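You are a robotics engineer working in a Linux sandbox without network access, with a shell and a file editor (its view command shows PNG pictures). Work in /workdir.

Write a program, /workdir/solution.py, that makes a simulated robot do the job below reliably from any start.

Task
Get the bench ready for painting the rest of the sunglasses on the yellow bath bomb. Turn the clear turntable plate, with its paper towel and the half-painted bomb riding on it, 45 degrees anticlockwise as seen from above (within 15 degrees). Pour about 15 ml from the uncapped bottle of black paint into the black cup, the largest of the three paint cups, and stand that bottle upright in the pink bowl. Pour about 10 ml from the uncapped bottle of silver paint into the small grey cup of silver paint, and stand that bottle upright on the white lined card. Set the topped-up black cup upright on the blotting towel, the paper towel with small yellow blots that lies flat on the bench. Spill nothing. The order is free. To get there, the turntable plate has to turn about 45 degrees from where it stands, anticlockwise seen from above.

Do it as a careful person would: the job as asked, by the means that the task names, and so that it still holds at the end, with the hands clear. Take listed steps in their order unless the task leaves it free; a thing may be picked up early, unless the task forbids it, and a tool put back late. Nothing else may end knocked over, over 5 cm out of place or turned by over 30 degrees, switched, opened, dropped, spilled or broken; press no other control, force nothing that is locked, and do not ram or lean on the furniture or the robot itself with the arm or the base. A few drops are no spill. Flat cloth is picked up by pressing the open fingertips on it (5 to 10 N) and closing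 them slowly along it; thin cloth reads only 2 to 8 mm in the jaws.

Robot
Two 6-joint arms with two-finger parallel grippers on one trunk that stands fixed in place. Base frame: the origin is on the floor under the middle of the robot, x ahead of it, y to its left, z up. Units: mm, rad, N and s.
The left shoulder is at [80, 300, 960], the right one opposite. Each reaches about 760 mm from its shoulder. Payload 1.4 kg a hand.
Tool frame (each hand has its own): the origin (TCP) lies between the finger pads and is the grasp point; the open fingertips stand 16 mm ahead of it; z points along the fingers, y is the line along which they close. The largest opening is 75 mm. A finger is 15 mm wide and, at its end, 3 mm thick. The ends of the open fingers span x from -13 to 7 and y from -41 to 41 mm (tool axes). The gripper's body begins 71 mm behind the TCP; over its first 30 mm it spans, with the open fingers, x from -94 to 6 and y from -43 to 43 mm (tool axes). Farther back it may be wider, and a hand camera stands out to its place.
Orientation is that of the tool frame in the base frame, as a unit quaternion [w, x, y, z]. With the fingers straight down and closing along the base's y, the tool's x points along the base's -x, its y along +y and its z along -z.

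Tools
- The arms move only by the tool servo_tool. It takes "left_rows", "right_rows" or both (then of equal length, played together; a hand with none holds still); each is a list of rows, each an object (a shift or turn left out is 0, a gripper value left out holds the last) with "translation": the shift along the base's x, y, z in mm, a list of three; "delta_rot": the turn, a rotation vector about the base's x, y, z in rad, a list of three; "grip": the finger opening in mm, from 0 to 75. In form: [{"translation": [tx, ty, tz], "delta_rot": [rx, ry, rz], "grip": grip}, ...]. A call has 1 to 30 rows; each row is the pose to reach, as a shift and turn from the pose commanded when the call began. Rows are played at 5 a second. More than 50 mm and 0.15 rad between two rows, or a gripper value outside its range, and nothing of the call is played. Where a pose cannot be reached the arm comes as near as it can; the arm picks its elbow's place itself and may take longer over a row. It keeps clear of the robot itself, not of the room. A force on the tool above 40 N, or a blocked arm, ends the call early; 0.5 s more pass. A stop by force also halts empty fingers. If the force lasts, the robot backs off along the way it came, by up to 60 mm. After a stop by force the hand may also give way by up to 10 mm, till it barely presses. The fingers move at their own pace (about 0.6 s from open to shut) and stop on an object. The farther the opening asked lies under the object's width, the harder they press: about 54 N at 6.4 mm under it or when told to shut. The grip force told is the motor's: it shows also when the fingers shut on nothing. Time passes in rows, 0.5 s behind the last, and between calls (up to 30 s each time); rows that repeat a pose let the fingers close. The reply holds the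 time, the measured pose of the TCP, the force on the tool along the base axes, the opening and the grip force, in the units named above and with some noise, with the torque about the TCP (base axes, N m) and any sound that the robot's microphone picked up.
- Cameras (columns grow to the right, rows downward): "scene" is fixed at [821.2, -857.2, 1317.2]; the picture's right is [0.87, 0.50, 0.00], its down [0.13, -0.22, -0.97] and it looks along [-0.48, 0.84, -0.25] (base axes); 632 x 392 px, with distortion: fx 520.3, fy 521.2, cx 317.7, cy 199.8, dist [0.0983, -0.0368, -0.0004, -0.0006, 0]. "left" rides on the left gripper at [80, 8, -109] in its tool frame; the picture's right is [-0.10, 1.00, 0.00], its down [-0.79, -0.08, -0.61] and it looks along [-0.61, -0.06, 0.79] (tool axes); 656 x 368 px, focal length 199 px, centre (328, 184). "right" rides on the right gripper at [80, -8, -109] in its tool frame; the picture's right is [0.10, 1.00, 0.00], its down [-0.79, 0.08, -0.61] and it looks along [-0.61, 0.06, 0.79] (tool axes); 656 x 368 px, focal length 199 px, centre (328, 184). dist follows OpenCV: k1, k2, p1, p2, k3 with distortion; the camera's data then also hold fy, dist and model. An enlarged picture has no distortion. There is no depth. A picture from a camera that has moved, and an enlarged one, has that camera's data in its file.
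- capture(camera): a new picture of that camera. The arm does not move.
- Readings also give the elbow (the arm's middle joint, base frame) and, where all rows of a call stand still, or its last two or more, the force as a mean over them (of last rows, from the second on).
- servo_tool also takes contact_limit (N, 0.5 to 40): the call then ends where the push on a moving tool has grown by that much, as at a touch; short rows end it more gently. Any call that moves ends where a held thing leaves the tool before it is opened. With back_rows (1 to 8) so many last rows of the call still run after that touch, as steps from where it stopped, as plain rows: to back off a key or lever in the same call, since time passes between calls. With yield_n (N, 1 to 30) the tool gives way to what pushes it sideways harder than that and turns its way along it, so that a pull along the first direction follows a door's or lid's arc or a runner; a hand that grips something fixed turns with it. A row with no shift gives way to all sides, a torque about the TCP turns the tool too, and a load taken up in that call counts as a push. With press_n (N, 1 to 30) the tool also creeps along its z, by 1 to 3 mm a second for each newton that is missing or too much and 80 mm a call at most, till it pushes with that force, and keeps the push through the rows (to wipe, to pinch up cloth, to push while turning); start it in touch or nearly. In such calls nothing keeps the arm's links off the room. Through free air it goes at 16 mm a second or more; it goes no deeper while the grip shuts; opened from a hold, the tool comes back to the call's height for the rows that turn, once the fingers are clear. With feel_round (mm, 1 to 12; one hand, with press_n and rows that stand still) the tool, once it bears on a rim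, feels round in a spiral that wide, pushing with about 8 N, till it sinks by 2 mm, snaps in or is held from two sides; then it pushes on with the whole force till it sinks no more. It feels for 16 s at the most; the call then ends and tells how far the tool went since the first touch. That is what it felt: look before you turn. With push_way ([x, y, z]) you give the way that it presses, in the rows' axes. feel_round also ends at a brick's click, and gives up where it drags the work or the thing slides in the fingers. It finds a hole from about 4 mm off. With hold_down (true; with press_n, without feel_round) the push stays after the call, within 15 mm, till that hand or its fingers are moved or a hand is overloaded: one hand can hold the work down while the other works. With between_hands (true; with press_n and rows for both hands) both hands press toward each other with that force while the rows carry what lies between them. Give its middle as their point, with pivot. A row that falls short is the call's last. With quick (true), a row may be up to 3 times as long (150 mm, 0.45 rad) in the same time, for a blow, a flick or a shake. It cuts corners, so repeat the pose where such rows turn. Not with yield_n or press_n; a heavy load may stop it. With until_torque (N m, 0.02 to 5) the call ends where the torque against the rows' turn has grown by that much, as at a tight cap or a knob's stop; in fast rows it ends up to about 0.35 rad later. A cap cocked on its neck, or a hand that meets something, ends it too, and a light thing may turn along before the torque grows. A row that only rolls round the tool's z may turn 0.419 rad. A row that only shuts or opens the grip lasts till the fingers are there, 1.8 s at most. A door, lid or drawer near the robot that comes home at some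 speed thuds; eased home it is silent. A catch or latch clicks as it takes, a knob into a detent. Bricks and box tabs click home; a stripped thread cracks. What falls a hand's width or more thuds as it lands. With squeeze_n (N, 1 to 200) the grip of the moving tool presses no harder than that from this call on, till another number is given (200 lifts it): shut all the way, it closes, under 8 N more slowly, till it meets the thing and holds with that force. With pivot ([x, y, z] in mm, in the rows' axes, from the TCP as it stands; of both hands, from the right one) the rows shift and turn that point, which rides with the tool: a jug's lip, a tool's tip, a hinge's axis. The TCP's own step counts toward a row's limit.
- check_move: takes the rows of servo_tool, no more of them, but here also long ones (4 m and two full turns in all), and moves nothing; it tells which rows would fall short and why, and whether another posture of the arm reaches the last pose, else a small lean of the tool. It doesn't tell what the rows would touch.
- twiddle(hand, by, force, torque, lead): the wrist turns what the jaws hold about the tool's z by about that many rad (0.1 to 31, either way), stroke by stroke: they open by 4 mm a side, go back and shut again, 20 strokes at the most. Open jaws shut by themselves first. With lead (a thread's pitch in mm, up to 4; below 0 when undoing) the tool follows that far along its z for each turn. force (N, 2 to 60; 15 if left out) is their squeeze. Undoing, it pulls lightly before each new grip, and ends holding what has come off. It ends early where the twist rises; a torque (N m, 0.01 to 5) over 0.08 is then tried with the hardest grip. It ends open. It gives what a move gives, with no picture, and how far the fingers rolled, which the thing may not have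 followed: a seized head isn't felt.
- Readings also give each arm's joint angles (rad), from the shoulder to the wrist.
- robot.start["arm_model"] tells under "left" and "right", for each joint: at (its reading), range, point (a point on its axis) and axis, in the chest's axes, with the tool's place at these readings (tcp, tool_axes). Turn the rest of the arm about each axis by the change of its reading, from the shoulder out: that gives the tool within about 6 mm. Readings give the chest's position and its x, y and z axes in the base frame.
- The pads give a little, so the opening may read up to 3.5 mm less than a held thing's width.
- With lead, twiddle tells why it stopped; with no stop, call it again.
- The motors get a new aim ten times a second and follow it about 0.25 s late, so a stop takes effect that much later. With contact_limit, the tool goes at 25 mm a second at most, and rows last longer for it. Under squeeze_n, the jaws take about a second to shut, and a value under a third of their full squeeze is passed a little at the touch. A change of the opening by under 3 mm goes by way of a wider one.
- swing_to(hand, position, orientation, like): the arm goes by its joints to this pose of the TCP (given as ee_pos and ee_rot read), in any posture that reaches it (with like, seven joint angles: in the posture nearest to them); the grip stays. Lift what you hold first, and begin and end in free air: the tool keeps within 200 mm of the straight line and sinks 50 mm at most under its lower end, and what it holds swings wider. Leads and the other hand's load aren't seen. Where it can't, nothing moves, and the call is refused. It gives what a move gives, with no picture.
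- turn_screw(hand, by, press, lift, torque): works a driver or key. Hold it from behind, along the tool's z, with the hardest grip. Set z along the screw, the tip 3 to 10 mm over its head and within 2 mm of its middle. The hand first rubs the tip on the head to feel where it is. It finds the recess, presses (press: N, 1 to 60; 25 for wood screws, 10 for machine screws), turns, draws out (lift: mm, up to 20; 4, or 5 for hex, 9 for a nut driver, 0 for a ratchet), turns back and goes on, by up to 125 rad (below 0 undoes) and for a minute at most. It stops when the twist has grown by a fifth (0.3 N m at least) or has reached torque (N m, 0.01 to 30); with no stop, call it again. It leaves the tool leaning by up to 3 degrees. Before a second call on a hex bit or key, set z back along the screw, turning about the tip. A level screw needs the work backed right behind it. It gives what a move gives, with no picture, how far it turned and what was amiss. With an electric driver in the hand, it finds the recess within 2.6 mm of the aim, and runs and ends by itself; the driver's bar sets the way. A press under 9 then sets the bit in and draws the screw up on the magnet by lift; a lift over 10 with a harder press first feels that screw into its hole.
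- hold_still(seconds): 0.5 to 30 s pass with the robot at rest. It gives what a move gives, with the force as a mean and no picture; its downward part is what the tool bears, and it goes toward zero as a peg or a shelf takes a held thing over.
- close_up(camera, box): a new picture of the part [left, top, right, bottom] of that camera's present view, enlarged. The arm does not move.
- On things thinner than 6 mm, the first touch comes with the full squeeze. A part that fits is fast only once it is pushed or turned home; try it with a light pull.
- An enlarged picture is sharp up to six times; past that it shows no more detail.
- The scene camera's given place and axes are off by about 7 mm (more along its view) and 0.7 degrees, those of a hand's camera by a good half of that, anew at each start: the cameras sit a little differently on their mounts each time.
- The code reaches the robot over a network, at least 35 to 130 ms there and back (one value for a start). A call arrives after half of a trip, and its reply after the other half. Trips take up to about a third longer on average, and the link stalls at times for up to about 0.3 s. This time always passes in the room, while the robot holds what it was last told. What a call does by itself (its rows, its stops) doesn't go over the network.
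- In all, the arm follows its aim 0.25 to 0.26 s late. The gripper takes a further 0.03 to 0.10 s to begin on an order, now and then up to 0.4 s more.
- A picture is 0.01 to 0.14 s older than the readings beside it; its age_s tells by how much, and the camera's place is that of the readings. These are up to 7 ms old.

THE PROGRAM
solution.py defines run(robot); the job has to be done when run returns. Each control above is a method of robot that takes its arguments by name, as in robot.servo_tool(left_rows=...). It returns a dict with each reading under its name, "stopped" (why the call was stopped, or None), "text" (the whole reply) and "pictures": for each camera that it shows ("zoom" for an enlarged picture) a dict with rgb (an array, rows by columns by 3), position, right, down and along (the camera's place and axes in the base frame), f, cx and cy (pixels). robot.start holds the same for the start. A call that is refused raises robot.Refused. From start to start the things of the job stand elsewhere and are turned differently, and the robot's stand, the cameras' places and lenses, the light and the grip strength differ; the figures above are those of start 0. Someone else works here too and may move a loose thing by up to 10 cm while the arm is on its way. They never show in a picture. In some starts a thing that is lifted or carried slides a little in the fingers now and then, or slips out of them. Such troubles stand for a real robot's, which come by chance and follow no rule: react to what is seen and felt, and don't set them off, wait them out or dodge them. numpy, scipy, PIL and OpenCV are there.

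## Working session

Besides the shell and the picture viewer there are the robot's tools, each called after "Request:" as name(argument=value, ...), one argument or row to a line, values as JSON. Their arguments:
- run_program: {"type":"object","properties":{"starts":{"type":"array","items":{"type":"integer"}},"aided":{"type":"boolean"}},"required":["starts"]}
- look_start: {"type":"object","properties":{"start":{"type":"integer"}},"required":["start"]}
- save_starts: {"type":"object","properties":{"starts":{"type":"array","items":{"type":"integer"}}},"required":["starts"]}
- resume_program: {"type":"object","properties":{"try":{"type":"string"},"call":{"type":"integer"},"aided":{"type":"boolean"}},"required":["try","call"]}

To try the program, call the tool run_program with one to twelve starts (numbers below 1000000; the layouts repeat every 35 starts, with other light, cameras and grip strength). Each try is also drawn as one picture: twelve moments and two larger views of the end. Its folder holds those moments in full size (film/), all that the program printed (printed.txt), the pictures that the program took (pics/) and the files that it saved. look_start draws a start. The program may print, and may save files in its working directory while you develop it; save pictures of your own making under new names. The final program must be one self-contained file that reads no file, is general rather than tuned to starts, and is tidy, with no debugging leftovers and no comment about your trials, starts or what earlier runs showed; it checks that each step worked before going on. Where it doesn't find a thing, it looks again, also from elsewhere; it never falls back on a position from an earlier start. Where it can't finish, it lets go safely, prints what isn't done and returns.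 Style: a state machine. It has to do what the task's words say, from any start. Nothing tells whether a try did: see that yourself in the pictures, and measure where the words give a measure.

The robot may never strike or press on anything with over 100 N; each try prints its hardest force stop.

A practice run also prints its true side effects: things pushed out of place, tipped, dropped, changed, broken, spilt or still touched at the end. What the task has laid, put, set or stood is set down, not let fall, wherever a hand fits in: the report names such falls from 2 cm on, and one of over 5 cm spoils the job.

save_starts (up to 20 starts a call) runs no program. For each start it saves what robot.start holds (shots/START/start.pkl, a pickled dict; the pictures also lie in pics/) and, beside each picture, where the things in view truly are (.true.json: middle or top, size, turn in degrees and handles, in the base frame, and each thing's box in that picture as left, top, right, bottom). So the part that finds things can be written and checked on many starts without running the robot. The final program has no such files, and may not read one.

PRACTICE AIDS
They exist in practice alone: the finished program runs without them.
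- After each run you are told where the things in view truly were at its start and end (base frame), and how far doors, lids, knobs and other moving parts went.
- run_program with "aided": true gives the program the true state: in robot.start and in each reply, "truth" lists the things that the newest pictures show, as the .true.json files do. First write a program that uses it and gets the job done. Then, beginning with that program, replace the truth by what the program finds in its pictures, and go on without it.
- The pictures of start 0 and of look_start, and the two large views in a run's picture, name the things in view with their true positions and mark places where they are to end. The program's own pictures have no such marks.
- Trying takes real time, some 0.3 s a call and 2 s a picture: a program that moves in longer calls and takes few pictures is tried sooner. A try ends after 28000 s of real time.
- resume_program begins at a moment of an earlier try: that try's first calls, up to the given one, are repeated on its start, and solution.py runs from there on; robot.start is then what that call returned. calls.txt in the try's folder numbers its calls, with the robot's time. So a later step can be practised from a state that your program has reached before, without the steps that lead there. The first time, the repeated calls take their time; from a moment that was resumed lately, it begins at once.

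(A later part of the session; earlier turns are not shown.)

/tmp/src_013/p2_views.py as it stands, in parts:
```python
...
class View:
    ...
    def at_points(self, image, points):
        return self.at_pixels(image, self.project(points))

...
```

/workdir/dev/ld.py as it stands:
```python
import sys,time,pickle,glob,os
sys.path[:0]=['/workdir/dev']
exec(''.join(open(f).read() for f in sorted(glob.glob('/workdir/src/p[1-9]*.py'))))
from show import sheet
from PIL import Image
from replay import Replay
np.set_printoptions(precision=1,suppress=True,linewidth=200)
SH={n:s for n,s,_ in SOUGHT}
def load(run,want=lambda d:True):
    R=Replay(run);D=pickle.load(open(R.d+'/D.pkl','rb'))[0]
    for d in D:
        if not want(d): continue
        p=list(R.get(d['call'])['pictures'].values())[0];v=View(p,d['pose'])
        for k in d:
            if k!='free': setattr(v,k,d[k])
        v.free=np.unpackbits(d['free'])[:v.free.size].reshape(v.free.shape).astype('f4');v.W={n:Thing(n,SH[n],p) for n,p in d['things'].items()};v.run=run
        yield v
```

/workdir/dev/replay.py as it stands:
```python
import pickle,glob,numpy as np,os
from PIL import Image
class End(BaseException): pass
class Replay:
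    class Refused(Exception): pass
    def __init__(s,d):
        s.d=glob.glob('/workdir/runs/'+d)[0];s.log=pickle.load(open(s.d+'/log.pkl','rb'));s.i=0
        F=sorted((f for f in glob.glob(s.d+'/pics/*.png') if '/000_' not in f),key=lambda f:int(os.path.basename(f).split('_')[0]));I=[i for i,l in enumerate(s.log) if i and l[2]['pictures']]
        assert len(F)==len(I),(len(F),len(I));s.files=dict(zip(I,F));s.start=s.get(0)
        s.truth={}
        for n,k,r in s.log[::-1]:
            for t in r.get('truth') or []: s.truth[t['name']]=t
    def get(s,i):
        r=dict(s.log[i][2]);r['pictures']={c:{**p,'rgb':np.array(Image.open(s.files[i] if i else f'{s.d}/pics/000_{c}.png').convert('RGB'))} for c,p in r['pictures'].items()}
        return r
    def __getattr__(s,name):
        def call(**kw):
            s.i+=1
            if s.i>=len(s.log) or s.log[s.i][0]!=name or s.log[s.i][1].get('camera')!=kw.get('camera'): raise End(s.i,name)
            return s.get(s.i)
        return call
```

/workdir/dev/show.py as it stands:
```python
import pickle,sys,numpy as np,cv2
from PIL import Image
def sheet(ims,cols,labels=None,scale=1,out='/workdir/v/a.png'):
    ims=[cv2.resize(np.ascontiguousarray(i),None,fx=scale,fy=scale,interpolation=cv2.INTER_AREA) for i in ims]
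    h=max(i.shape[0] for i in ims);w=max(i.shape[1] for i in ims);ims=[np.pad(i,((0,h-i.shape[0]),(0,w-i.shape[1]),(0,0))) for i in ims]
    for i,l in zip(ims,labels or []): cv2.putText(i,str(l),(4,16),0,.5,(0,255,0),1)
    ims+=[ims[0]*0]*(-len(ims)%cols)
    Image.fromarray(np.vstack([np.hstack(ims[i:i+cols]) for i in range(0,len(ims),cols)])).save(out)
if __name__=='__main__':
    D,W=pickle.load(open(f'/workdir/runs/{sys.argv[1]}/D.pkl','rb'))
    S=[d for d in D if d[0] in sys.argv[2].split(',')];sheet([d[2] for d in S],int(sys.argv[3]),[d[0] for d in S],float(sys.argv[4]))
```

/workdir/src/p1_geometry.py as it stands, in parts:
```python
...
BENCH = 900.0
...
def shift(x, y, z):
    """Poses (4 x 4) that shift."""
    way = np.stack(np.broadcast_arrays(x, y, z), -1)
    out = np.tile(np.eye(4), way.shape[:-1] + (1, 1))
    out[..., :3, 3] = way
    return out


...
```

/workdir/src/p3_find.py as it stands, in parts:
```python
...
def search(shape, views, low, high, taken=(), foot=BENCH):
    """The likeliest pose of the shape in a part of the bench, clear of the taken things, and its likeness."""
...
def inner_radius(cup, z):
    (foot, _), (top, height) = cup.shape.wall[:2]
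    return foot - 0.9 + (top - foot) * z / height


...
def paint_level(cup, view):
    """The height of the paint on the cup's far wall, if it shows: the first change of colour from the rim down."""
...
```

Request:
run_program(
  starts=[25,27,29,30,31,32,33,34,50,59,37,40],
  aided=true,
)

```text
start 25: the program ran to its end; ended at 539 s after 369 calls; force stops 0; side effects: none; picture: runs/014_start25/film.png
truly, at the start (base frame, mm): turntable plate middle [772.0, -29.0, 916.0], turned to 0.0 degrees (shut 0.0, open 360.0); black paint bottle middle [514.0, 286.0, 951.0], turned -109.0 degrees; black paint cup middle [418.0, 49.0, 918.0], turned -8.0 degrees; pink weighing bowl middle [382.0, 188.0, 926.0], turned -12.0 degrees; silver paint bottle middle [525.0, -98.0, 951.0], turned -86.0 degrees; silver paint cup middle [457.0, -40.0, 914.0], turned -91.0 degrees; batch card middle [342.0, -132.0, 901.0], turned -75.0 degrees; blotting paper towel middle [719.0, 149.0, 900.0], its own corners [[605.0, 225.0, 900.0], [605.0, 75.0, 900.0], [833.0, 74.0, 900.0], [833.0, 224.0, 900.0]], 100% lying open; lid middle [500.0, 360.0, 907.0], turned -90.0 degrees; lid middle [500.0, -320.0, 907.0], turned -90.0 degrees; stirring stick middle [670.0, 265.0, 901.0], turned -12.0 degrees; blue mould plunger middle [640.0, -445.0, 932.0], turned -90.0 degrees; unpainted bath bomb middle [670.0, 485.0, 935.0], turned -145.0 degrees; mint green paintbrush middle [637.0, 55.0, 904.0], turned -12.0 degrees
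truly, at the end (base frame, mm): turntable plate middle [774.0, -30.0, 916.0], turned to 48.3 degrees (shut 0.0, open 360.0); black paint bottle middle [384.0, 186.0, 958.0], turned -54.0 degrees; black paint cup middle [680.0, 148.0, 919.0], turned -8.0 degrees; pink weighing bowl middle [383.0, 188.0, 926.0], turned -12.0 degrees; silver paint bottle middle [345.0, -133.0, 954.0], turned -17.0 degrees; silver paint cup middle [457.0, -40.0, 914.0], turned -91.0 degrees; batch card middle [345.0, -131.0, 901.0], turned -75.0 degrees; blotting paper towel middle [719.0, 149.0, 900.0], its own corners [[605.0, 225.0, 900.0], [605.0, 75.0, 900.0], [833.0, 74.0, 901.0], [833.0, 224.0, 900.0]], 100% lying open; lid middle [500.0, -320.0, 907.0], turned -90.0 degrees; lid middle [500.0, 360.0, 907.0], turned -90.0 degrees
truly, parts that move: turntable plate turns from 0 (shut) to 360 (open) degrees: 0 at the start, 0 to 48.3 on the way, 48.3 at the end; kitchen scale tare button slides from 0 (shut) to 2 (open) mm: -0 at the start, -0 to -0 on the way, -0 at the end
dose 9.2 85.0; dose 12.8 86.2; POUR: the black bottle has slid in the fingers
dose 12.6 86.2; POUR: there is no room to pour into the black cup
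dose 11.1 86.7; dose 11.1 87.4; dose 11.7 88.4; dose 16.0 89.9; The bench is ready for painting.
clock 537.6 pics 147
real s 1729 cpu 82

start 27: the program ran to its end; ended at 424 s after 291 calls; force stops 0; side effects: none; picture: runs/014_start27/film.png
truly, at the start (base frame, mm): turntable plate middle [772.0, -29.0, 916.0], turned to 0.0 degrees (shut 0.0, open 360.0); black paint bottle middle [548.0, 289.0, 951.0], turned -60.0 degrees; black paint cup middle [436.0, 37.0, 918.0], turned 169.0 degrees; pink weighing bowl middle [426.0, 248.0, 926.0], turned -157.0 degrees; silver paint bottle middle [510.0, -90.0, 951.0], turned 179.0 degrees; silver paint cup middle [510.0, -171.0, 914.0], turned -85.0 degrees; batch card middle [357.0, -133.0, 901.0], turned 68.0 degrees; blotting paper towel middle [719.0, 149.0, 900.0], its own corners [[605.0, 225.0, 900.0], [605.0, 75.0, 900.0], [833.0, 74.0, 900.0], [833.0, 224.0, 900.0]], 100% lying open; lid middle [500.0, 360.0, 907.0], turned -90.0 degrees; lid middle [500.0, -320.0, 907.0], turned -90.0 degrees; stirring stick middle [670.0, 265.0, 901.0], turned -12.0 degrees; unpainted bath bomb middle [670.0, 485.0, 935.0], turned -145.0 degrees; blue mould plunger middle [640.0, -445.0, 932.0], turned -90.0 degrees; mint green paintbrush middle [637.0, 55.0, 904.0], turned -12.0 degrees
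truly, at the end (base frame, mm): turntable plate middle [774.0, -30.0, 916.0], turned to 47.6 degrees (shut 0.0, open 360.0); black paint bottle middle [429.0, 247.0, 958.0], turned -81.0 degrees; black paint cup middle [651.0, 148.0, 919.0], turned -141.0 degrees; pink weighing bowl middle [426.0, 248.0, 926.0], turned -157.0 degrees; silver paint bottle middle [357.0, -133.0, 954.0], turned -170.0 degrees; silver paint cup middle [510.0, -171.0, 914.0], turned -85.0 degrees; batch card middle [359.0, -132.0, 901.0], turned 68.0 degrees; blotting paper towel middle [719.0, 149.0, 900.0], its own corners [[605.0, 225.0, 900.0], [605.0, 75.0, 900.0], [833.0, 74.0, 900.0], [833.0, 224.0, 900.0]], 100% lying open; lid middle [500.0, 360.0, 907.0], turned -90.0 degrees; lid middle [500.0, -320.0, 907.0], turned -90.0 degrees
truly, parts that move: turntable plate turns from 0 (shut) to 360 (open) degrees: 0 at the start, 0 to 47.6 on the way, 47.6 at the end
dose 9.8 85.1; dose 11.7 86.3; dose 12.2 87.1; dose 14.8 87.9; CHOOSE: the pink bowl does not show where it was
PICK: the black cup has slid in the fingers
The bench is ready for painting.
clock 423.2 pics 114
real s 1327 cpu 65

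start 29: the program ran to its end; ended at 479 s after 315 calls; force stops 0; side effects: none; picture: runs/014_start29/film.png
truly, at the start (base frame, mm): turntable plate middle [772.0, -29.0, 916.0], turned to 0.0 degrees (shut 0.0, open 360.0); black paint bottle middle [545.0, 139.0, 951.0], turned -127.0 degrees; black paint cup middle [424.0, 79.0, 918.0], turned -164.0 degrees; pink weighing bowl middle [420.0, 215.0, 926.0], turned -93.0 degrees; silver paint bottle middle [538.0, -259.0, 951.0], turned 124.0 degrees; silver paint cup middle [474.0, -38.0, 914.0], turned 153.0 degrees; batch card middle [373.0, -118.0, 901.0], turned 64.0 degrees; blotting paper towel middle [719.0, 149.0, 900.0], its own corners [[605.0, 225.0, 900.0], [605.0, 75.0, 900.0], [833.0, 74.0, 900.0], [833.0, 224.0, 900.0]], 100% lying open; lid middle [500.0, 360.0, 907.0], turned -90.0 degrees; lid middle [500.0, -320.0, 907.0], turned -90.0 degrees; stirring stick middle [670.0, 265.0, 901.0], turned -12.0 degrees; unpainted bath bomb middle [670.0, 485.0, 935.0], turned -145.0 degrees; blue mould plunger middle [640.0, -445.0, 932.0], turned -90.0 degrees; mint green paintbrush middle [637.0, 55.0, 904.0], turned -12.0 degrees
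truly, at the end (base frame, mm): turntable plate middle [772.0, -29.0, 916.0], turned to 45.8 degrees (shut 0.0, open 360.0); black paint bottle middle [424.0, 217.0, 958.0], turned -38.0 degrees; black paint cup middle [662.0, 150.0, 919.0], turned 161.0 degrees; pink weighing bowl middle [420.0, 215.0, 926.0], turned -93.0 degrees; silver paint bottle middle [371.0, -117.0, 954.0], turned 134.0 degrees; silver paint cup middle [474.0, -38.0, 914.0], turned 153.0 degrees; batch card middle [375.0, -117.0, 901.0], turned 64.0 degrees; blotting paper towel middle [719.0, 149.0, 900.0], its own corners [[605.0, 225.0, 900.0], [605.0, 75.0, 900.0], [833.0, 74.0, 900.0], [833.0, 224.0, 900.0]], 100% lying open; lid middle [500.0, 360.0, 907.0], turned -90.0 degrees; lid middle [500.0, -320.0, 907.0], turned -90.0 degrees
truly, parts that move: turntable plate turns from 0 (shut) to 360 (open) degrees: 0 at the start, 0 to 45.8 on the way, 45.8 at the end
dose 7.3 85.0; dose 8.8 86.0; dose 9.6 86.2; dose 12.9 87.6; dose 14.0 88.1; CHOOSE: the lid does not show where it was
CHOOSE: the silver bottle does not show where it was
The bench is ready for painting.
clock 477.9 pics 126
real s 1532 cpu 73

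start 30: the program ran to its end; ended at 528 s after 351 calls; force stops 0; side effects: none; picture: runs/014_start30/film.png
truly, at the start (base frame, mm): turntable plate middle [772.0, -29.0, 916.0], turned to 0.0 degrees (shut 0.0, open 360.0); black paint bottle middle [546.0, 179.0, 951.0], turned 74.0 degrees; black paint cup middle [417.0, 62.0, 918.0], turned 145.0 degrees; pink weighing bowl middle [391.0, 290.0, 926.0], turned 127.0 degrees; silver paint bottle middle [538.0, -110.0, 951.0], turned -155.0 degrees; silver paint cup middle [484.0, -42.0, 914.0], turned 93.0 degrees; batch card middle [408.0, -182.0, 901.0], turned -1.0 degrees; blotting paper towel middle [719.0, 149.0, 900.0], its own corners [[605.0, 225.0, 900.0], [605.0, 75.0, 900.0], [833.0, 74.0, 900.0], [833.0, 224.0, 900.0]], 100% lying open; lid middle [500.0, 360.0, 907.0], turned -90.0 degrees; lid middle [500.0, -320.0, 907.0], turned -90.0 degrees; stirring stick middle [670.0, 265.0, 901.0], turned -12.0 degrees; blue mould plunger middle [640.0, -445.0, 932.0], turned -90.0 degrees; unpainted bath bomb middle [670.0, 485.0, 935.0], turned -145.0 degrees; mint green paintbrush middle [637.0, 55.0, 904.0], turned -12.0 degrees
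truly, at the end (base frame, mm): turntable plate middle [772.0, -29.0, 916.0], turned to 45.3 degrees (shut 0.0, open 360.0); black paint bottle middle [394.0, 288.0, 958.0], turned 24.0 degrees; black paint cup middle [682.0, 147.0, 919.0], turned 145.0 degrees; pink weighing bowl middle [391.0, 290.0, 926.0], turned 127.0 degrees; silver paint bottle middle [409.0, -182.0, 954.0], turned -96.0 degrees; silver paint cup middle [484.0, -42.0, 914.0], turned 93.0 degrees; batch card middle [410.0, -181.0, 901.0], turned -1.0 degrees; blotting paper towel middle [719.0, 149.0, 900.0], its own corners [[605.0, 225.0, 900.0], [605.0, 75.0, 900.0], [833.0, 74.0, 900.0], [833.0, 224.0, 900.0]], 100% lying open; lid middle [500.0, 360.0, 907.0], turned -90.0 degrees; lid middle [500.0, -320.0, 907.0], turned -90.0 degrees
truly, parts that move: turntable plate turns from 0 (shut) to 360 (open) degrees: 0 at the start, 0 to 45.3 on the way, 45.3 at the end; kitchen scale tare button slides from 0 (shut) to 2 (open) mm: -0 at the start, -0 to -0 on the way, -0 at the end
dose 7.5 84.9; dose 7.7 85.4; dose 9.8 86.0; CHOOSE: the silver bottle does not show where it was
dose 11.1 86.2; dose 12.2 87.3; dose 13.3 87.6; dose 13.5 88.0; CHOOSE: the silver bottle does not show where it was
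The bench is ready for painting.
clock 526.5 pics 140
real s 1694 cpu 80

start 31: the program ran to its end; ended at 493 s after 321 calls; force stops 0; side effects: none; picture: runs/014_start31/film.png
truly, at the start (base frame, mm): turntable plate middle [772.0, -29.0, 916.0], turned to 0.0 degrees (shut 0.0, open 360.0); black paint bottle middle [522.0, 236.0, 951.0], turned 62.0 degrees; black paint cup middle [465.0, 90.0, 918.0], turned 1.0 degrees; pink weighing bowl middle [381.0, 261.0, 926.0], turned 155.0 degrees; silver paint bottle middle [481.0, -42.0, 951.0], turned 101.0 degrees; silver paint cup middle [395.0, 1.0, 914.0], turned -33.0 degrees; batch card middle [515.0, -225.0, 901.0], turned 6.0 degrees; blotting paper towel middle [719.0, 149.0, 900.0], its own corners [[605.0, 225.0, 900.0], [605.0, 75.0, 900.0], [833.0, 74.0, 900.0], [833.0, 224.0, 900.0]], 100% lying open; lid middle [500.0, 360.0, 907.0], turned -90.0 degrees; lid middle [500.0, -320.0, 907.0], turned -90.0 degrees; stirring stick middle [670.0, 265.0, 901.0], turned -12.0 degrees; blue mould plunger middle [640.0, -445.0, 932.0], turned -90.0 degrees; unpainted bath bomb middle [670.0, 485.0, 935.0], turned -145.0 degrees; mint green paintbrush middle [637.0, 55.0, 904.0], turned -12.0 degrees
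truly, at the end (base frame, mm): turntable plate middle [772.0, -29.0, 916.0], turned to 47.2 degrees (shut 0.0, open 360.0); black paint bottle middle [384.0, 260.0, 958.0], turned 142.0 degrees; black paint cup middle [661.0, 148.0, 919.0], turned 38.0 degrees; pink weighing bowl middle [381.0, 261.0, 926.0], turned 155.0 degrees; silver paint bottle middle [516.0, -225.0, 954.0], turned 90.0 degrees; silver paint cup middle [395.0, 1.0, 914.0], turned -33.0 degrees; batch card middle [517.0, -225.0, 901.0], turned 5.0 degrees; blotting paper towel middle [719.0, 149.0, 900.0], its own corners [[605.0, 225.0, 900.0], [605.0, 75.0, 900.0], [833.0, 74.0, 900.0], [833.0, 224.0, 900.0]], 100% lying open; lid middle [500.0, -320.0, 907.0], turned -90.0 degrees; lid middle [500.0, 360.0, 907.0], turned -90.0 degrees
truly, parts that move: turntable plate turns from 0 (shut) to 360 (open) degrees: 0 at the start, 0 to 47.2 on the way, 47.2 at the end; kitchen scale tare button slides from 0 (shut) to 2 (open) mm: -0 at the start, -0 to -0 on the way, -0 at the end
dose 8.2 84.8; dose 8.3 85.3; dose 9.2 85.6; dose 11.7 86.2; dose 12.4 87.1; dose 14.0 87.7; The bench is ready for painting.
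clock 491.8 pics 123
real s 1608 cpu 70

start 32: the program ran to its end; ended at 709 s after 434 calls; force stops 0; side effects: none; picture: runs/014_start32/film.png
truly, at the start (base frame, mm): turntable plate middle [772.0, -29.0, 916.0], turned to 0.0 degrees (shut 0.0, open 360.0); black paint bottle middle [509.0, 215.0, 951.0], turned 3.0 degrees; black paint cup middle [450.0, 74.0, 918.0], turned 28.0 degrees; pink weighing bowl middle [364.0, 199.0, 926.0], turned -84.0 degrees; silver paint bottle middle [517.0, -257.0, 951.0], turned 165.0 degrees; silver paint cup middle [546.0, -130.0, 914.0], turned 18.0 degrees; batch card middle [387.0, -103.0, 901.0], turned 10.0 degrees; blotting paper towel middle [719.0, 149.0, 900.0], its own corners [[605.0, 225.0, 900.0], [605.0, 75.0, 900.0], [833.0, 74.0, 900.0], [833.0, 224.0, 900.0]], 100% lying open; lid middle [500.0, 360.0, 907.0], turned -90.0 degrees; lid middle [500.0, -320.0, 907.0], turned -90.0 degrees; stirring stick middle [670.0, 265.0, 901.0], turned -12.0 degrees; blue mould plunger middle [640.0, -445.0, 932.0], turned -90.0 degrees; unpainted bath bomb middle [670.0, 485.0, 935.0], turned -145.0 degrees; mint green paintbrush middle [637.0, 55.0, 904.0], turned -12.0 degrees
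truly, at the end (base frame, mm): turntable plate middle [772.0, -29.0, 916.0], turned to 40.2 degrees (shut 0.0, open 360.0); black paint bottle middle [368.0, 199.0, 958.0], turned 60.0 degrees; black paint cup middle [654.0, 151.0, 919.0], turned 14.0 degrees; pink weighing bowl middle [365.0, 199.0, 926.0], turned -83.0 degrees; silver paint bottle middle [391.0, -101.0, 954.0], turned -155.0 degrees; silver paint cup middle [546.0, -130.0, 914.0], turned 18.0 degrees; batch card middle [390.0, -101.0, 901.0], turned 11.0 degrees; blotting paper towel middle [719.0, 149.0, 900.0], its own corners [[605.0, 225.0, 900.0], [605.0, 75.0, 900.0], [833.0, 74.0, 900.0], [833.0, 224.0, 900.0]], 100% lying open; lid middle [500.0, 360.0, 907.0], turned -90.0 degrees; lid middle [500.0, -320.0, 907.0], turned -90.0 degrees
truly, parts that move: turntable plate turns from 0 (shut) to 360 (open) degrees: 0 at the start, 0 to 40.2 on the way, 40.2 at the end
dose 5.4 84.8; dose 10.0 86.3; dose 7.3 86.0; dose 11.4 87.3; dose 11.6 87.4; dose 11.8 87.5; dose 12.0 87.9; dose 12.0 87.7; dose 12.2 88.1; dose 12.9 88.4; dose 13.1 88.4; dose 14.2 89.7; The bench is ready for painting.
clock 707.5 pics 165
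real s 2386 cpu 89

start 33: the program ran to its end; ended at 490 s after 322 calls; force stops 0; side effects: none; picture: runs/014_start33/film.png
truly, at the start (base frame, mm): turntable plate middle [772.0, -29.0, 916.0], turned to 0.0 degrees (shut 0.0, open 360.0); black paint bottle middle [504.0, 297.0, 951.0], turned 18.0 degrees; black paint cup middle [422.0, 25.0, 918.0], turned -40.0 degrees; pink weighing bowl middle [384.0, 194.0, 926.0], turned -57.0 degrees; silver paint bottle middle [501.0, -154.0, 951.0], turned 7.0 degrees; silver paint cup middle [550.0, -47.0, 914.0], turned 98.0 degrees; batch card middle [388.0, -198.0, 901.0], turned -117.0 degrees; blotting paper towel middle [719.0, 149.0, 900.0], its own corners [[605.0, 225.0, 900.0], [605.0, 75.0, 900.0], [833.0, 74.0, 900.0], [833.0, 224.0, 900.0]], 100% lying open; lid middle [500.0, 360.0, 907.0], turned -90.0 degrees; lid middle [500.0, -320.0, 907.0], turned -90.0 degrees; stirring stick middle [670.0, 265.0, 901.0], turned -12.0 degrees; blue mould plunger middle [640.0, -445.0, 932.0], turned -90.0 degrees; unpainted bath bomb middle [670.0, 485.0, 935.0], turned -145.0 degrees; mint green paintbrush middle [637.0, 55.0, 904.0], turned -12.0 degrees
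truly, at the end (base frame, mm): turntable plate middle [772.0, -29.0, 916.0], turned to 48.0 degrees (shut 0.0, open 360.0); black paint bottle middle [384.0, 190.0, 958.0], turned 67.0 degrees; black paint cup middle [662.0, 150.0, 919.0], turned -30.0 degrees; pink weighing bowl middle [384.0, 194.0, 926.0], turned -57.0 degrees; silver paint bottle middle [390.0, -199.0, 954.0], turned 25.0 degrees; silver paint cup middle [550.0, -47.0, 914.0], turned 98.0 degrees; batch card middle [392.0, -197.0, 901.0], turned -117.0 degrees; blotting paper towel middle [719.0, 149.0, 900.0], its own corners [[605.0, 225.0, 900.0], [605.0, 75.0, 900.0], [833.0, 74.0, 901.0], [833.0, 224.0, 900.0]], 100% lying open; lid middle [500.0, 360.0, 907.0], turned -90.0 degrees; lid middle [500.0, -320.0, 907.0], turned -90.0 degrees
truly, parts that move: turntable plate turns from 0 (shut) to 360 (open) degrees: 0 at the start, 0 to 48 on the way, 48 at the end; kitchen scale tare button slides from 0 (shut) to 2 (open) mm: -0 at the start, -0 to -0 on the way, -0 at the end
dose 5.6 84.9; POUR: the other lid does not show where it was
dose 5.6 84.9; dose 7.8 85.6; dose 7.3 85.9; dose 8.8 85.8; dose 9.8 86.3; dose 13.5 87.6; The bench is ready for painting.
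clock 488.8 pics 128
real s 1642 cpu 70

start 34: the program ran to its end; ended at 651 s after 441 calls; force stops 0; side effects: none; picture: runs/014_start34/film.png
truly, at the start (base frame, mm): turntable plate middle [822.0, 21.0, 916.0], turned to 0.0 degrees (shut 0.0, open 360.0); black paint bottle middle [573.0, 181.0, 951.0], turned -5.0 degrees; black paint cup middle [498.0, 135.0, 918.0], turned -6.0 degrees; pink weighing bowl middle [406.0, 294.0, 926.0], turned 15.0 degrees; silver paint bottle middle [529.0, -131.0, 951.0], turned 109.0 degrees; silver paint cup middle [532.0, 21.0, 914.0], turned -93.0 degrees; batch card middle [399.0, -73.0, 901.0], turned 135.0 degrees; blotting paper towel middle [769.0, 199.0, 900.0], its own corners [[655.0, 275.0, 900.0], [655.0, 125.0, 900.0], [883.0, 124.0, 900.0], [883.0, 274.0, 900.0]], 100% lying open; lid middle [550.0, -270.0, 907.0], turned -90.0 degrees; lid middle [550.0, 410.0, 907.0], turned -90.0 degrees; blue mould plunger middle [690.0, -395.0, 932.0], turned -90.0 degrees; blue mould sleeve middle [750.0, -290.0, 937.0], turned -90.0 degrees
truly, at the end (base frame, mm): turntable plate middle [822.0, 21.0, 916.0], turned to 49.9 degrees (shut 0.0, open 360.0); black paint bottle middle [410.0, 294.0, 958.0], turned -45.0 degrees; black paint cup middle [671.0, 201.0, 919.0], turned -40.0 degrees; pink weighing bowl middle [406.0, 294.0, 926.0], turned 15.0 degrees; silver paint bottle middle [403.0, -74.0, 954.0], turned -151.0 degrees; silver paint cup middle [532.0, 22.0, 914.0], turned -94.0 degrees; batch card middle [401.0, -72.0, 901.0], turned 135.0 degrees; blotting paper towel middle [742.0, 197.0, 900.0], its own corners [[635.0, 281.0, 900.0], [622.0, 132.0,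 900.0], [849.0, 113.0, 900.0], [862.0, 262.0, 900.0]], 100% lying open; lid middle [550.0, -270.0, 907.0], turned -90.0 degrees; lid middle [550.0, 410.0, 907.0], turned -90.0 degrees
truly, parts that move: turntable plate turns from 0 (shut) to 360 (open) degrees: 0 at the start, 0 to 49.9 on the way, 49.9 at the end; kitchen scale tare button slides from 0 (shut) to 2 (open) mm: -0 at the start, -0 to -0 on the way, -0 at the end
POUR: there is no room to pour into the silver cup
dose 7.0 85.2; POUR: there is no room to pour into the silver cup
dose 9.5 86.0; dose 14.1 87.4; CHOOSE: the pink bowl does not show where it was
PLACE: the black cup does not stand on the blotting towel
dose 10.9 85.7; The bench is ready for painting.
clock 650.1 pics 178
real s 1986 cpu 93

start 50: the program ran to its end; ended at 445 s after 296 calls; force stops 0; side effects: none; picture: runs/014_start50/film.png
truly, at the start (base frame, mm): turntable plate middle [772.0, -29.0, 916.0], turned to 0.0 degrees (shut 0.0, open 360.0); black paint bottle middle [515.0, 253.0, 951.0], turned -65.0 degrees; black paint cup middle [412.0, 17.0, 918.0], turned -17.0 degrees; pink weighing bowl middle [362.0, 219.0, 926.0], turned -54.0 degrees; silver paint bottle middle [478.0, -62.0, 951.0], turned 109.0 degrees; silver paint cup middle [509.0, 68.0, 914.0], turned -12.0 degrees; batch card middle [416.0, -210.0, 901.0], turned 137.0 degrees; blotting paper towel middle [719.0, 149.0, 900.0], its own corners [[605.0, 225.0, 900.0], [605.0, 75.0, 900.0], [833.0, 74.0, 900.0], [833.0, 224.0, 900.0]], 100% lying open; lid middle [500.0, 360.0, 907.0], turned -90.0 degrees; lid middle [500.0, -320.0, 907.0], turned -90.0 degrees; stirring stick middle [670.0, 265.0, 901.0], turned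 -12.0 degrees; blue mould plunger middle [640.0, -445.0, 932.0], turned -90.0 degrees; unpainted bath bomb middle [670.0, 485.0, 935.0], turned -145.0 degrees; mint green paintbrush middle [637.0, 55.0, 904.0], turned -12.0 degrees
truly, at the end (base frame, mm): turntable plate middle [772.0, -29.0, 916.0], turned to 49.0 degrees (shut 0.0, open 360.0); black paint bottle middle [364.0, 217.0, 958.0], turned -85.0 degrees; black paint cup middle [673.0, 147.0, 919.0], turned 37.0 degrees; pink weighing bowl middle [362.0, 219.0, 926.0], turned -54.0 degrees; silver paint bottle middle [418.0, -212.0, 954.0], turned 59.0 degrees; silver paint cup middle [509.0, 68.0, 914.0], turned -12.0 degrees; batch card middle [418.0, -213.0, 901.0], turned 137.0 degrees; blotting paper towel middle [719.0, 149.0, 900.0], its own corners [[605.0, 225.0, 900.0], [605.0, 75.0, 900.0], [833.0, 74.0, 900.0], [833.0, 224.0, 900.0]], 100% lying open; lid middle [500.0, 360.0, 907.0], turned -90.0 degrees; lid middle [500.0, -320.0, 907.0], turned -90.0 degrees
truly, parts that move: turntable plate turns from 0 (shut) to 360 (open) degrees: 0 at the start, 0 to 49 on the way, 49 at the end
dose 8.6 85.0; dose 9.4 86.0; dose 12.4 87.4; POUR: the black bottle has slid in the fingers
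dose 12.6 87.4; dose 13.5 87.6; The bench is ready for painting.
clock 443.4 pics 113
real s 1597 cpu 66

start 59: the program ran to its end; ended at 497 s after 323 calls; force stops 0; side effects: none; picture: runs/014_start59/film.png
truly, at the start (base frame, mm): turntable plate middle [772.0, -29.0, 916.0], turned to 0.0 degrees (shut 0.0, open 360.0); black paint bottle middle [484.0, 233.0, 951.0], turned -148.0 degrees; black paint cup middle [493.0, 65.0, 918.0], turned -114.0 degrees; pink weighing bowl middle [373.0, 203.0, 926.0], turned 164.0 degrees; silver paint bottle middle [519.0, -217.0, 951.0], turned 179.0 degrees; silver paint cup middle [515.0, -64.0, 914.0], turned 148.0 degrees; batch card middle [420.0, -60.0, 901.0], turned 90.0 degrees; blotting paper towel middle [719.0, 149.0, 900.0], its own corners [[605.0, 225.0, 900.0], [605.0, 75.0, 900.0], [833.0, 74.0, 900.0], [833.0, 224.0, 900.0]], 100% lying open; lid middle [500.0, 360.0, 907.0], turned -90.0 degrees; lid middle [500.0, -320.0, 907.0], turned -90.0 degrees; stirring stick middle [670.0, 265.0, 901.0], turned -12.0 degrees; blue mould plunger middle [640.0, -445.0, 932.0], turned -90.0 degrees; unpainted bath bomb middle [670.0, 485.0, 935.0], turned -145.0 degrees; mint green paintbrush middle [637.0, 55.0, 904.0], turned -12.0 degrees
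truly, at the end (base frame, mm): turntable plate middle [772.0, -29.0, 916.0], turned to 45.8 degrees (shut 0.0, open 360.0); black paint bottle middle [375.0, 203.0, 958.0], turned -98.0 degrees; black paint cup middle [661.0, 150.0, 919.0], turned -94.0 degrees; pink weighing bowl middle [373.0, 203.0, 926.0], turned 164.0 degrees; silver paint bottle middle [422.0, -57.0, 954.0], turned -162.0 degrees; silver paint cup middle [515.0, -64.0, 914.0], turned 148.0 degrees; batch card middle [420.0, -60.0, 901.0], turned 90.0 degrees; blotting paper towel middle [719.0, 149.0, 900.0], its own corners [[605.0, 225.0, 900.0], [605.0, 75.0, 900.0], [833.0, 74.0, 900.0], [833.0, 224.0, 900.0]], 100% lying open; lid middle [500.0, 360.0, 907.0], turned -90.0 degrees; lid middle [500.0, -320.0, 907.0], turned -90.0 degrees
truly, parts that move: turntable plate turns from 0 (shut) to 360 (open) degrees: 0 at the start, 0 to 45.8 on the way, 45.8 at the end; kitchen scale tare button slides from 0 (shut) to 2 (open) mm: -0 at the start, -0 to -0 on the way, -0 at the end
TURN: the plate has turned by 35 degrees
dose 6.8 84.9; dose 10.9 85.5; dose 10.8 86.4; dose 12.6 87.7; dose 15.0 88.2; The bench is ready for painting.
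clock 495.4 pics 124
real s 1561 cpu 72

start 37: the program ran to its end; ended at 460 s after 297 calls; force stops 0; side effects: none; picture: runs/014_start37/film.png
truly, at the start (base frame, mm): turntable plate middle [772.0, -29.0, 916.0], turned to 0.0 degrees (shut 0.0, open 360.0); black paint bottle middle [549.0, 286.0, 951.0], turned 48.0 degrees; black paint cup middle [499.0, 50.0, 918.0], turned 88.0 degrees; pink weighing bowl middle [396.0, 184.0, 926.0], turned -20.0 degrees; silver paint bottle middle [522.0, -216.0, 951.0], turned 4.0 degrees; silver paint cup middle [410.0, 35.0, 914.0], turned -50.0 degrees; batch card middle [421.0, -123.0, 901.0], turned -86.0 degrees; blotting paper towel middle [719.0, 149.0, 900.0], its own corners [[605.0, 225.0, 900.0], [605.0, 75.0, 900.0], [833.0, 74.0, 900.0], [833.0, 224.0, 900.0]], 100% lying open; lid middle [500.0, 360.0, 907.0], turned -90.0 degrees; lid middle [500.0, -320.0, 907.0], turned -90.0 degrees; stirring stick middle [670.0, 265.0, 901.0], turned -12.0 degrees; blue mould plunger middle [640.0, -445.0, 932.0], turned -90.0 degrees; unpainted bath bomb middle [670.0, 485.0, 935.0], turned -145.0 degrees; mint green paintbrush middle [637.0, 55.0, 904.0], turned -12.0 degrees
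truly, at the end (base frame, mm): turntable plate middle [772.0, -29.0, 916.0], turned to 36.3 degrees (shut 0.0, open 360.0); black paint bottle middle [398.0, 185.0, 958.0], turned 89.0 degrees; black paint cup middle [664.0, 155.0, 919.0], turned -138.0 degrees; pink weighing bowl middle [396.0, 184.0, 926.0], turned -20.0 degrees; silver paint bottle middle [422.0, -120.0, 954.0], turned 5.0 degrees; silver paint cup middle [410.0, 35.0, 914.0], turned -50.0 degrees; batch card middle [423.0, -122.0, 901.0], turned -86.0 degrees; blotting paper towel middle [719.0, 149.0, 900.0], its own corners [[605.0, 225.0, 900.0], [605.0, 75.0, 900.0], [833.0, 74.0, 900.0], [833.0, 224.0, 900.0]], 100% lying open; lid middle [500.0, -320.0, 907.0], turned -90.0 degrees; lid middle [500.0, 360.0, 907.0], turned -90.0 degrees
truly, parts that move: turntable plate turns from 0 (shut) to 360 (open) degrees: 0 at the start, 0 to 36.6 on the way, 36.3 at the end
dose 6.3 85.1; dose 12.7 86.1; dose 10.4 86.4; dose 13.7 87.7; PLACE: the black cup has slid in the fingers
CHOOSE: the silver bottle does not show where it was
The bench is ready for painting.
clock 458.5 pics 120
real s 1443 cpu 70

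start 40: the program ran to its end; ended at 470 s after 309 calls; force stops 0; side effects: none; picture: runs/014_start40/film.png
truly, at the start (base frame, mm): turntable plate middle [772.0, -29.0, 916.0], turned to 0.0 degrees (shut 0.0, open 360.0); black paint bottle middle [513.0, 209.0, 951.0], turned -92.0 degrees; black paint cup middle [414.0, 57.0, 918.0], turned 110.0 degrees; pink weighing bowl middle [364.0, 197.0, 926.0], turned 41.0 degrees; silver paint bottle middle [397.0, -125.0, 951.0], turned -70.0 degrees; silver paint cup middle [512.0, -66.0, 914.0], turned -10.0 degrees; batch card middle [378.0, -286.0, 901.0], turned 170.0 degrees; blotting paper towel middle [719.0, 149.0, 900.0], its own corners [[605.0, 225.0, 900.0], [605.0, 75.0, 900.0], [833.0, 74.0, 900.0], [833.0, 224.0, 900.0]], 100% lying open; lid middle [500.0, 360.0, 907.0], turned -90.0 degrees; lid middle [500.0, -320.0, 907.0], turned -90.0 degrees; stirring stick middle [670.0, 265.0, 901.0], turned -12.0 degrees; blue mould plunger middle [640.0, -445.0, 932.0], turned -90.0 degrees; unpainted bath bomb middle [670.0, 485.0, 935.0], turned -145.0 degrees; mint green paintbrush middle [637.0, 55.0, 904.0], turned -12.0 degrees
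truly, at the end (base frame, mm): turntable plate middle [772.0, -29.0, 916.0], turned to 40.9 degrees (shut 0.0, open 360.0); black paint bottle middle [363.0, 193.0, 958.0], turned -32.0 degrees; black paint cup middle [636.0, 151.0, 919.0], turned 103.0 degrees; pink weighing bowl middle [364.0, 197.0, 926.0], turned 41.0 degrees; silver paint bottle middle [382.0, -286.0, 954.0], turned -94.0 degrees; silver paint cup middle [512.0, -66.0, 914.0], turned -10.0 degrees; batch card middle [382.0, -285.0, 901.0], turned 170.0 degrees; blotting paper towel middle [719.0, 149.0, 900.0], its own corners [[605.0, 225.0, 900.0], [605.0, 75.0, 900.0], [833.0, 74.0, 901.0], [833.0, 224.0, 900.0]], 100% lying open; lid middle [500.0, -320.0, 907.0], turned -90.0 degrees; lid middle [500.0, 360.0, 907.0], turned -90.0 degrees
truly, parts that move: turntable plate turns from 0 (shut) to 360 (open) degrees: 0 at the start, 0 to 40.9 on the way, 40.9 at the end
dose 8.0 85.2; dose 9.5 85.7; PLACE: the silver bottle has slid in the fingers
dose 10.4 86.2; dose 12.8 87.4; dose 14.1 87.8; The bench is ready for painting.
clock 468.3 pics 122
real s 1568 cpu 69
```

```bash
cd /workdir; cat dev/u5.py; cat dev/po2.py; cat dev/sl.py; cat dev/sh.py
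```

```text
exec(open('/workdir/dev/ld.py').read())
ims=[];lab=[]
for a in sys.argv[1:]:
    run,cs=a.split(':');cs=[int(c) for c in cs.split(',')];h=None
    for v in load(run,lambda d:d['call'] in cs and d['tag']=='close'):
        h=v.hold if h is None else h;held=v.tool@h;eye=(np.linalg.inv(held)@v.pose)[:3,3]
        H=np.arange(60,-2,-0.125);a=np.arctan2(eye[1],eye[0])+np.linspace(-1.4,1.4,200)
        P=carry(held,np.stack(np.broadcast_arrays(17.8*np.cos(a),17.8*np.sin(a),H[:,None]),-1))
        im=(255*(v.at_points(v.rgb,P)/255.)**.7).astype('u1')
        for z in range(0,60,5): y=int((60-z)*8);im[y,:8]=(255,0,0);cv2.putText(im,str(z),(10,y+4),0,.35,(255,0,0))
        ims.append(im);lab.append('%s:%d'%(run[9:],v.call))
sheet(ims,len(ims),lab,1.0)
exec(open('/workdir/dev/ld.py').read())
import re
TN={'black bottle':'black paint bottle','silver bottle':'silver paint bottle'}
for rd in sorted(sum((glob.glob('runs/'+a) for a in sys.argv[2:]),[])):
    L=pickle.load(open(f'{rd}/log.pkl','rb'));P=pickle.load(open(f'{rd}/D.pkl','rb'));M=P[4];T=open(rd+'/trace.txt').read().split('\n')
    E=[(m[0],'%.1f/%s'%(lean(m[2]@m[3])/DEG,{t['name']:t for t in L[m[0]][2].get('truth') or []}.get(TN[m[4]],{}).get('tilt',''))) for m in M if m[4] and m[4]==sys.argv[1]+' bottle' and lean(m[2]@m[3])>80*DEG]
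    E+=[(d['call'],'v%.1f'%(lean(d['tool']@d['hold'])/DEG)) for d in P[0] if d['load']==sys.argv[1]+' bottle' and lean(d['tool']@d['hold'])>80*DEG]
    C={d['call']:lean(d['tool']@d['hold'])/DEG for d in P[0] if d['load']==sys.argv[1]+' bottle'}
    E+=[(int(l.split()[0]),'=> %s |'%l.split()[5]) for l in T if 'DOSE '+sys.argv[1] in l]
    E+=[(int(l.split()[0]),'(%s)'%re.search(r'\[(.*?)\]',l).group(1).split()[4]) for l in T if 'edges held' in l and int(l.split()[0]) in C]
    print(rd[9:],' '.join(e for _,e in sorted(E)))
exec(open('/workdir/dev/ld.py').read())
TN={'black cup':'black paint cup','black bottle':'black paint bottle','silver bottle':'silver paint bottle'}
for run in sys.argv[1:]:
    L=pickle.load(open(f'runs/{run}/log.pkl','rb'));D=pickle.load(open(f'runs/{run}/D.pkl','rb'))[0];h=None;print('\n',run,end='')
    for d in D:
        if d['tag']!='view': continue
        if not d['held']: h=None
        if not d['load']: continue
        t={t['name']:t for t in L[d['call']][2]['truth']}.get(TN[d['load']])
        if not t: continue
        new=h is None
        if new: h=d['hold'];print('\n ',d['load'],end=': ')
        p=d['tool']@h;c=carry(p,[[0,0,SH[d['load']].height/2]])[0]
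        if new: g=t['centre']-c
        e=(t['centre']-c-g)@p[:3,:3];print('%d:%d,%d,%d'%(d['call'],round(e[0]),round(e[2]),round(t['tilt']-lean(p)/DEG)),end=' ')
exec(open('/workdir/dev/ld.py').read())
ims=[];lab=[]
for a in sys.argv[3:]:
    run,cs=a.split(':');R=Replay(run)
    for c in cs.split(','): ims.append(list(R.get(int(c))['pictures'].values())[0]['rgb']);lab.append(run[4:]+' '+c)
sheet(ims,int(sys.argv[1]),lab,float(sys.argv[2]))
```

```bash
cd /workdir; OMP_NUM_THREADS=1 python3 dev/po2.py black '014*' | cut -c1-260;  OMP_NUM_THREADS=1 python3 dev/po2.py silver '014*' | cut -c1-260
```

```text
start25 (0.2) => 0.00 | (-0.1) 80.2/80 82.3/82 84.0/84 86.2/86 => 12.84 | (-3.9) => 12.62 | (-2.4) 80.5/79 82.7/82 84.7/83 86.7/85 (-0.9) (-1.5) (0.3) => 11.09 | (-1.6) 81.9/81 83.4/82 85.6/85 87.4/86 => 11.09 | (-0.7) 80.1/79 82.1/81 84.3/83 86.4/85 88.4/87 =
start27 (-0.1) => 0.00 | (-0.2) 82.1/82 84.2/84 86.3/86 => 11.74 | (0.5) 81.2/81 83.4/83 85.2/85 87.1/87 => 12.18 | (-0.2) 81.8/82 84.1/84 85.7/86 87.9/88 => 14.85 | (0.1) (0.4)
start29 (-0.5) => 0.00 | (0.6) 80.1/80 82.1/82 84.1/84 86.2/86 => 9.64 | (0.5) 81.3/81 84.2/84 85.4/85 87.6/87 => 12.91 | (0.6) 80.4/80 82.3/82 84.1/84 86.1/86 88.1/88 => 14.02 | (-0.1) (-0.1)
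start30 (-0.1) => 0.00 | (-0.) 80.3/80 82.5/82 83.8/84 86.2/86 => 11.09 | (-0.3) 80.8/81 82.9/83 84.6/85 87.3/87 => 12.18 | (-0.2) 81.9/82 83.7/84 85.6/85 87.6/87 => 13.28 | (-0.4) 82.1/82 83.9/84 86.0/86 88.0/88 => 13.51 | (0.1) (-0.1)
start31 (0.) => 0.00 | (0.) 80.2/80 81.7/82 84.3/85 86.2/86 => 11.74 | (0.2) 81.2/82 83.2/83 85.2/85 87.2/87 => 12.40 | (0.1) 81.7/82 83.8/84 85.7/86 87.7/88 => 13.95 | (0.6) (-0.3)
start32 (0.1) => 0.00 | (1.5) 80.4/79 81.9/81 84.3/83 86.1/85 => 7.33 | (-0.1) 81.3/80 83.7/83 85.4/84 87.3/86 => 11.37 | (-0.3) 81.6/81 83.4/82 85.4/84 87.4/86 => 11.59 | (0.4) 80.1/79 81.6/81 83.6/83 85.8/85 87.5/87 => 11.81 | (0.8) 81.9/81 83.8/83 85.8/85 8
start33 (-0.2) => 0.00 | (0.4) 82.1/82 84.1/84 86.3/86 => 9.83 | (-0.3) 82.0/82 83.7/84 85.4/85 87.6/87 => 13.54 | (0.) (-0.1)
start34 (0.5) => 0.00 | (-0.3) 82.1/82 84.2/84 86.0/86 => 9.54 | (-0.3) 81.4/82 83.6/84 85.1/85 87.4/88 => 14.10 | (0.7) (0.1)
start37 (-0.4) => 0.00 | (-0.) 82.2/82 84.2/84 86.4/86 => 10.42 | (0.2) 80.1/80 81.8/82 83.3/84 85.3/86 87.7/88 => 13.69 | (1.) (0.2)
start40 (-0.2) => 0.00 | (0.2) 80.3/80 82.2/82 84.2/84 86.1/86 => 10.42 | (-0.3) 80.0/80 81.3/81 83.5/84 85.4/85 87.4/87 => 12.81 | (-0.) 82.0/82 83.9/84 86.2/86 87.8/88 => 14.14 | (0.5) (0.5)
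start50 (-0.1) => 0.00 | (-0.1) 80.0/80 82.2/82 84.4/84 86.0/86 => 9.38 | (-0.3) 80.5/81 82.9/83 84.8/85 87.4/87 => 12.40 | (-0.1) => 12.62 | (-0.6) 80.1/80 81.6/82 83.6/84 85.6/86 87.5/88 => 13.51 | (0.9) (-0.1)
start59 (-0.2) => 0.00 | (-0.3) 80.2/80 82.0/82 84.1/84 86.4/86 => 10.85 | (-0.) 81.6/82 83.6/84 85.5/85 87.6/88 => 12.59 | (0.5) 80.1/80 82.3/82 84.3/84 86.2/86 88.2/88 => 15.04 | (0.4) (0.2)
start25 (0.3) => 0.00 | (-0.1) 80.3/81 82.9/83 85.0/85 => 9.17 | (1.3) (0.3)
start27 (-0.1) => 0.00 | (-0.6) 80.4/81 82.7/83 85.1/86 => 9.80 | (0.3) (0.1)
start29 (0.9) => 0.00 | (0.5) 80.7/81 82.8/83 85.0/85 => 7.31 | (0.5) 81.6/82 83.5/84 85.9/86 => 8.75 | (0.4) (0.5)
start30 (-0.6) => 0.00 | (0.3) 81.3/81 83.2/83 84.9/85 => 7.52 | (0.1) 81.6/82 83.6/84 85.4/85 => 7.68 | (0.3) 80.0/80 82.1/82 83.8/84 85.7/86 => 9.80 | (0.6) (-0.)
start31 (-0.1) => 0.00 | (0.1) 81.4/82 83.2/83 84.8/85 => 8.19 | (-0.3) 81.3/82 83.1/83 85.3/86 => 8.35 | (-0.2) 80.2/80 81.8/82 83.7/84 85.7/86 => 9.17 | (0.7) (0.2)
start32 (-0.4) => 0.00 | (0.6) 80.5/80 82.8/82 84.8/84 => 5.43 | (-1.) 81.9/82 84.0/84 86.2/86 => 9.99 | (0.5) (-0.)
start33 (-0.5) => 0.00 | (-0.) 80.6/80 83.0/83 84.9/85 => 5.62 | => 5.62 | (0.8) 81.9/81 83.8/83 85.3/85 => 7.81 | (0.8) 81.6/81 84.1/83 85.9/85 => 7.33 | (0.1) 81.9/82 83.8/84 85.7/86 => 8.78 | (1.) (-0.8)
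start34 (0.2) => 0.00 | (-0.3) 80.7/81 82.4/82 85.2/85 (-1.8) (1.1) (-0.4) => 7.00 | (-0.1) 80.0/80 82.0/82 83.7/84 85.7/86 (0.1) (-0.5) (0.1) => 10.91 | (1.2) (-0.1)
start37 (0.4) => 0.00 | (-0.2) 81.0/81 82.9/83 85.1/85 => 6.26 | (-0.4) 80.0/80 82.3/82 83.7/84 86.0/86 => 12.71 | (0.9) (0.2)
start40 (0.1) => 0.00 | (0.4) 81.5/82 83.1/83 85.2/85 => 8.00 | (0.4) 81.8/82 83.8/84 85.7/86 => 9.47 | (-4.4) (0.) (0.1)
start50 (-0.) => 0.00 | (0.4) 80.6/81 82.5/83 85.1/85 => 8.65 | (0.) (-0.1)
start59 (-0.1) => 0.00 | (-0.4) 81.4/82 83.3/84 84.9/85 => 6.84 | (0.1) 80.2/81 82.0/82 83.6/84 85.5/86 => 10.91 | (0.3) (0.4)
```

```bash
cd /workdir; cat > dev/ga.py <<'EOF'
# ga.py colour run... : unwrapped cup wall for each gauge picture
exec(open('/workdir/dev/ld.py').read())
import re
def gauges(run,col):
    T=open(f'/workdir/runs/{run}/trace.txt').read().split('\n');out={}
    for i,l in enumerate(T):
        if 'DOSE '+col in l:
            r=[x for x in T[:i] if 'refine' in x][-1]
            out[int(l.split()[0])]=(np.array(re.search(r'\[(.*?)\]',r).group(1).split(),float),float(l.split()[5]))
    for v in load(run,lambda d:d['call'] in out and d['tag']=='close'):
        cup=v.W[col+' cup'];cup.pose=shift(*out[v.call][0],BENCH);yield v,cup,out[v.call][1]
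if __name__=='__main__':
    ims=[];lab=[]
    for run in sys.argv[2:]:
        for v,cup,ml in gauges(run,sys.argv[1]):
            H=np.arange(cup.shape.height+3,2,-0.1);e=v.eye-cup.place;a=np.arctan2(-e[1],-e[0])+np.linspace(-1.6,1.6,150)
            r=inner_radius(cup,H)[:,None]
            P=cup.place+np.stack(np.broadcast_arrays(r*np.cos(a),r*np.sin(a),H[:,None]),-1)
            im=v.at_points(v.rgb,P).astype('f4');im=(255*np.clip(im/np.percentile(im,90),0,1)**.8).astype('u1')
            lv=paint_level(cup,v);y=int((H[0]-lv)*10);im[y,:12]=(255,0,0);im[y,-12:]=(255,0,0);im[y,72:78]=(255,0,0)
            ims.append(im);lab.append('%s:%d %.1f %.1fml'%(run[9:],v.call,lv,ml))
    sheet(ims,min(len(ims),9),lab,1.0)
EOF
OMP_NUM_THREADS=1 python3 dev/ga.py silver 014_start37 014_start59 014_start33 014_start30 
```

```text
(no output)
```

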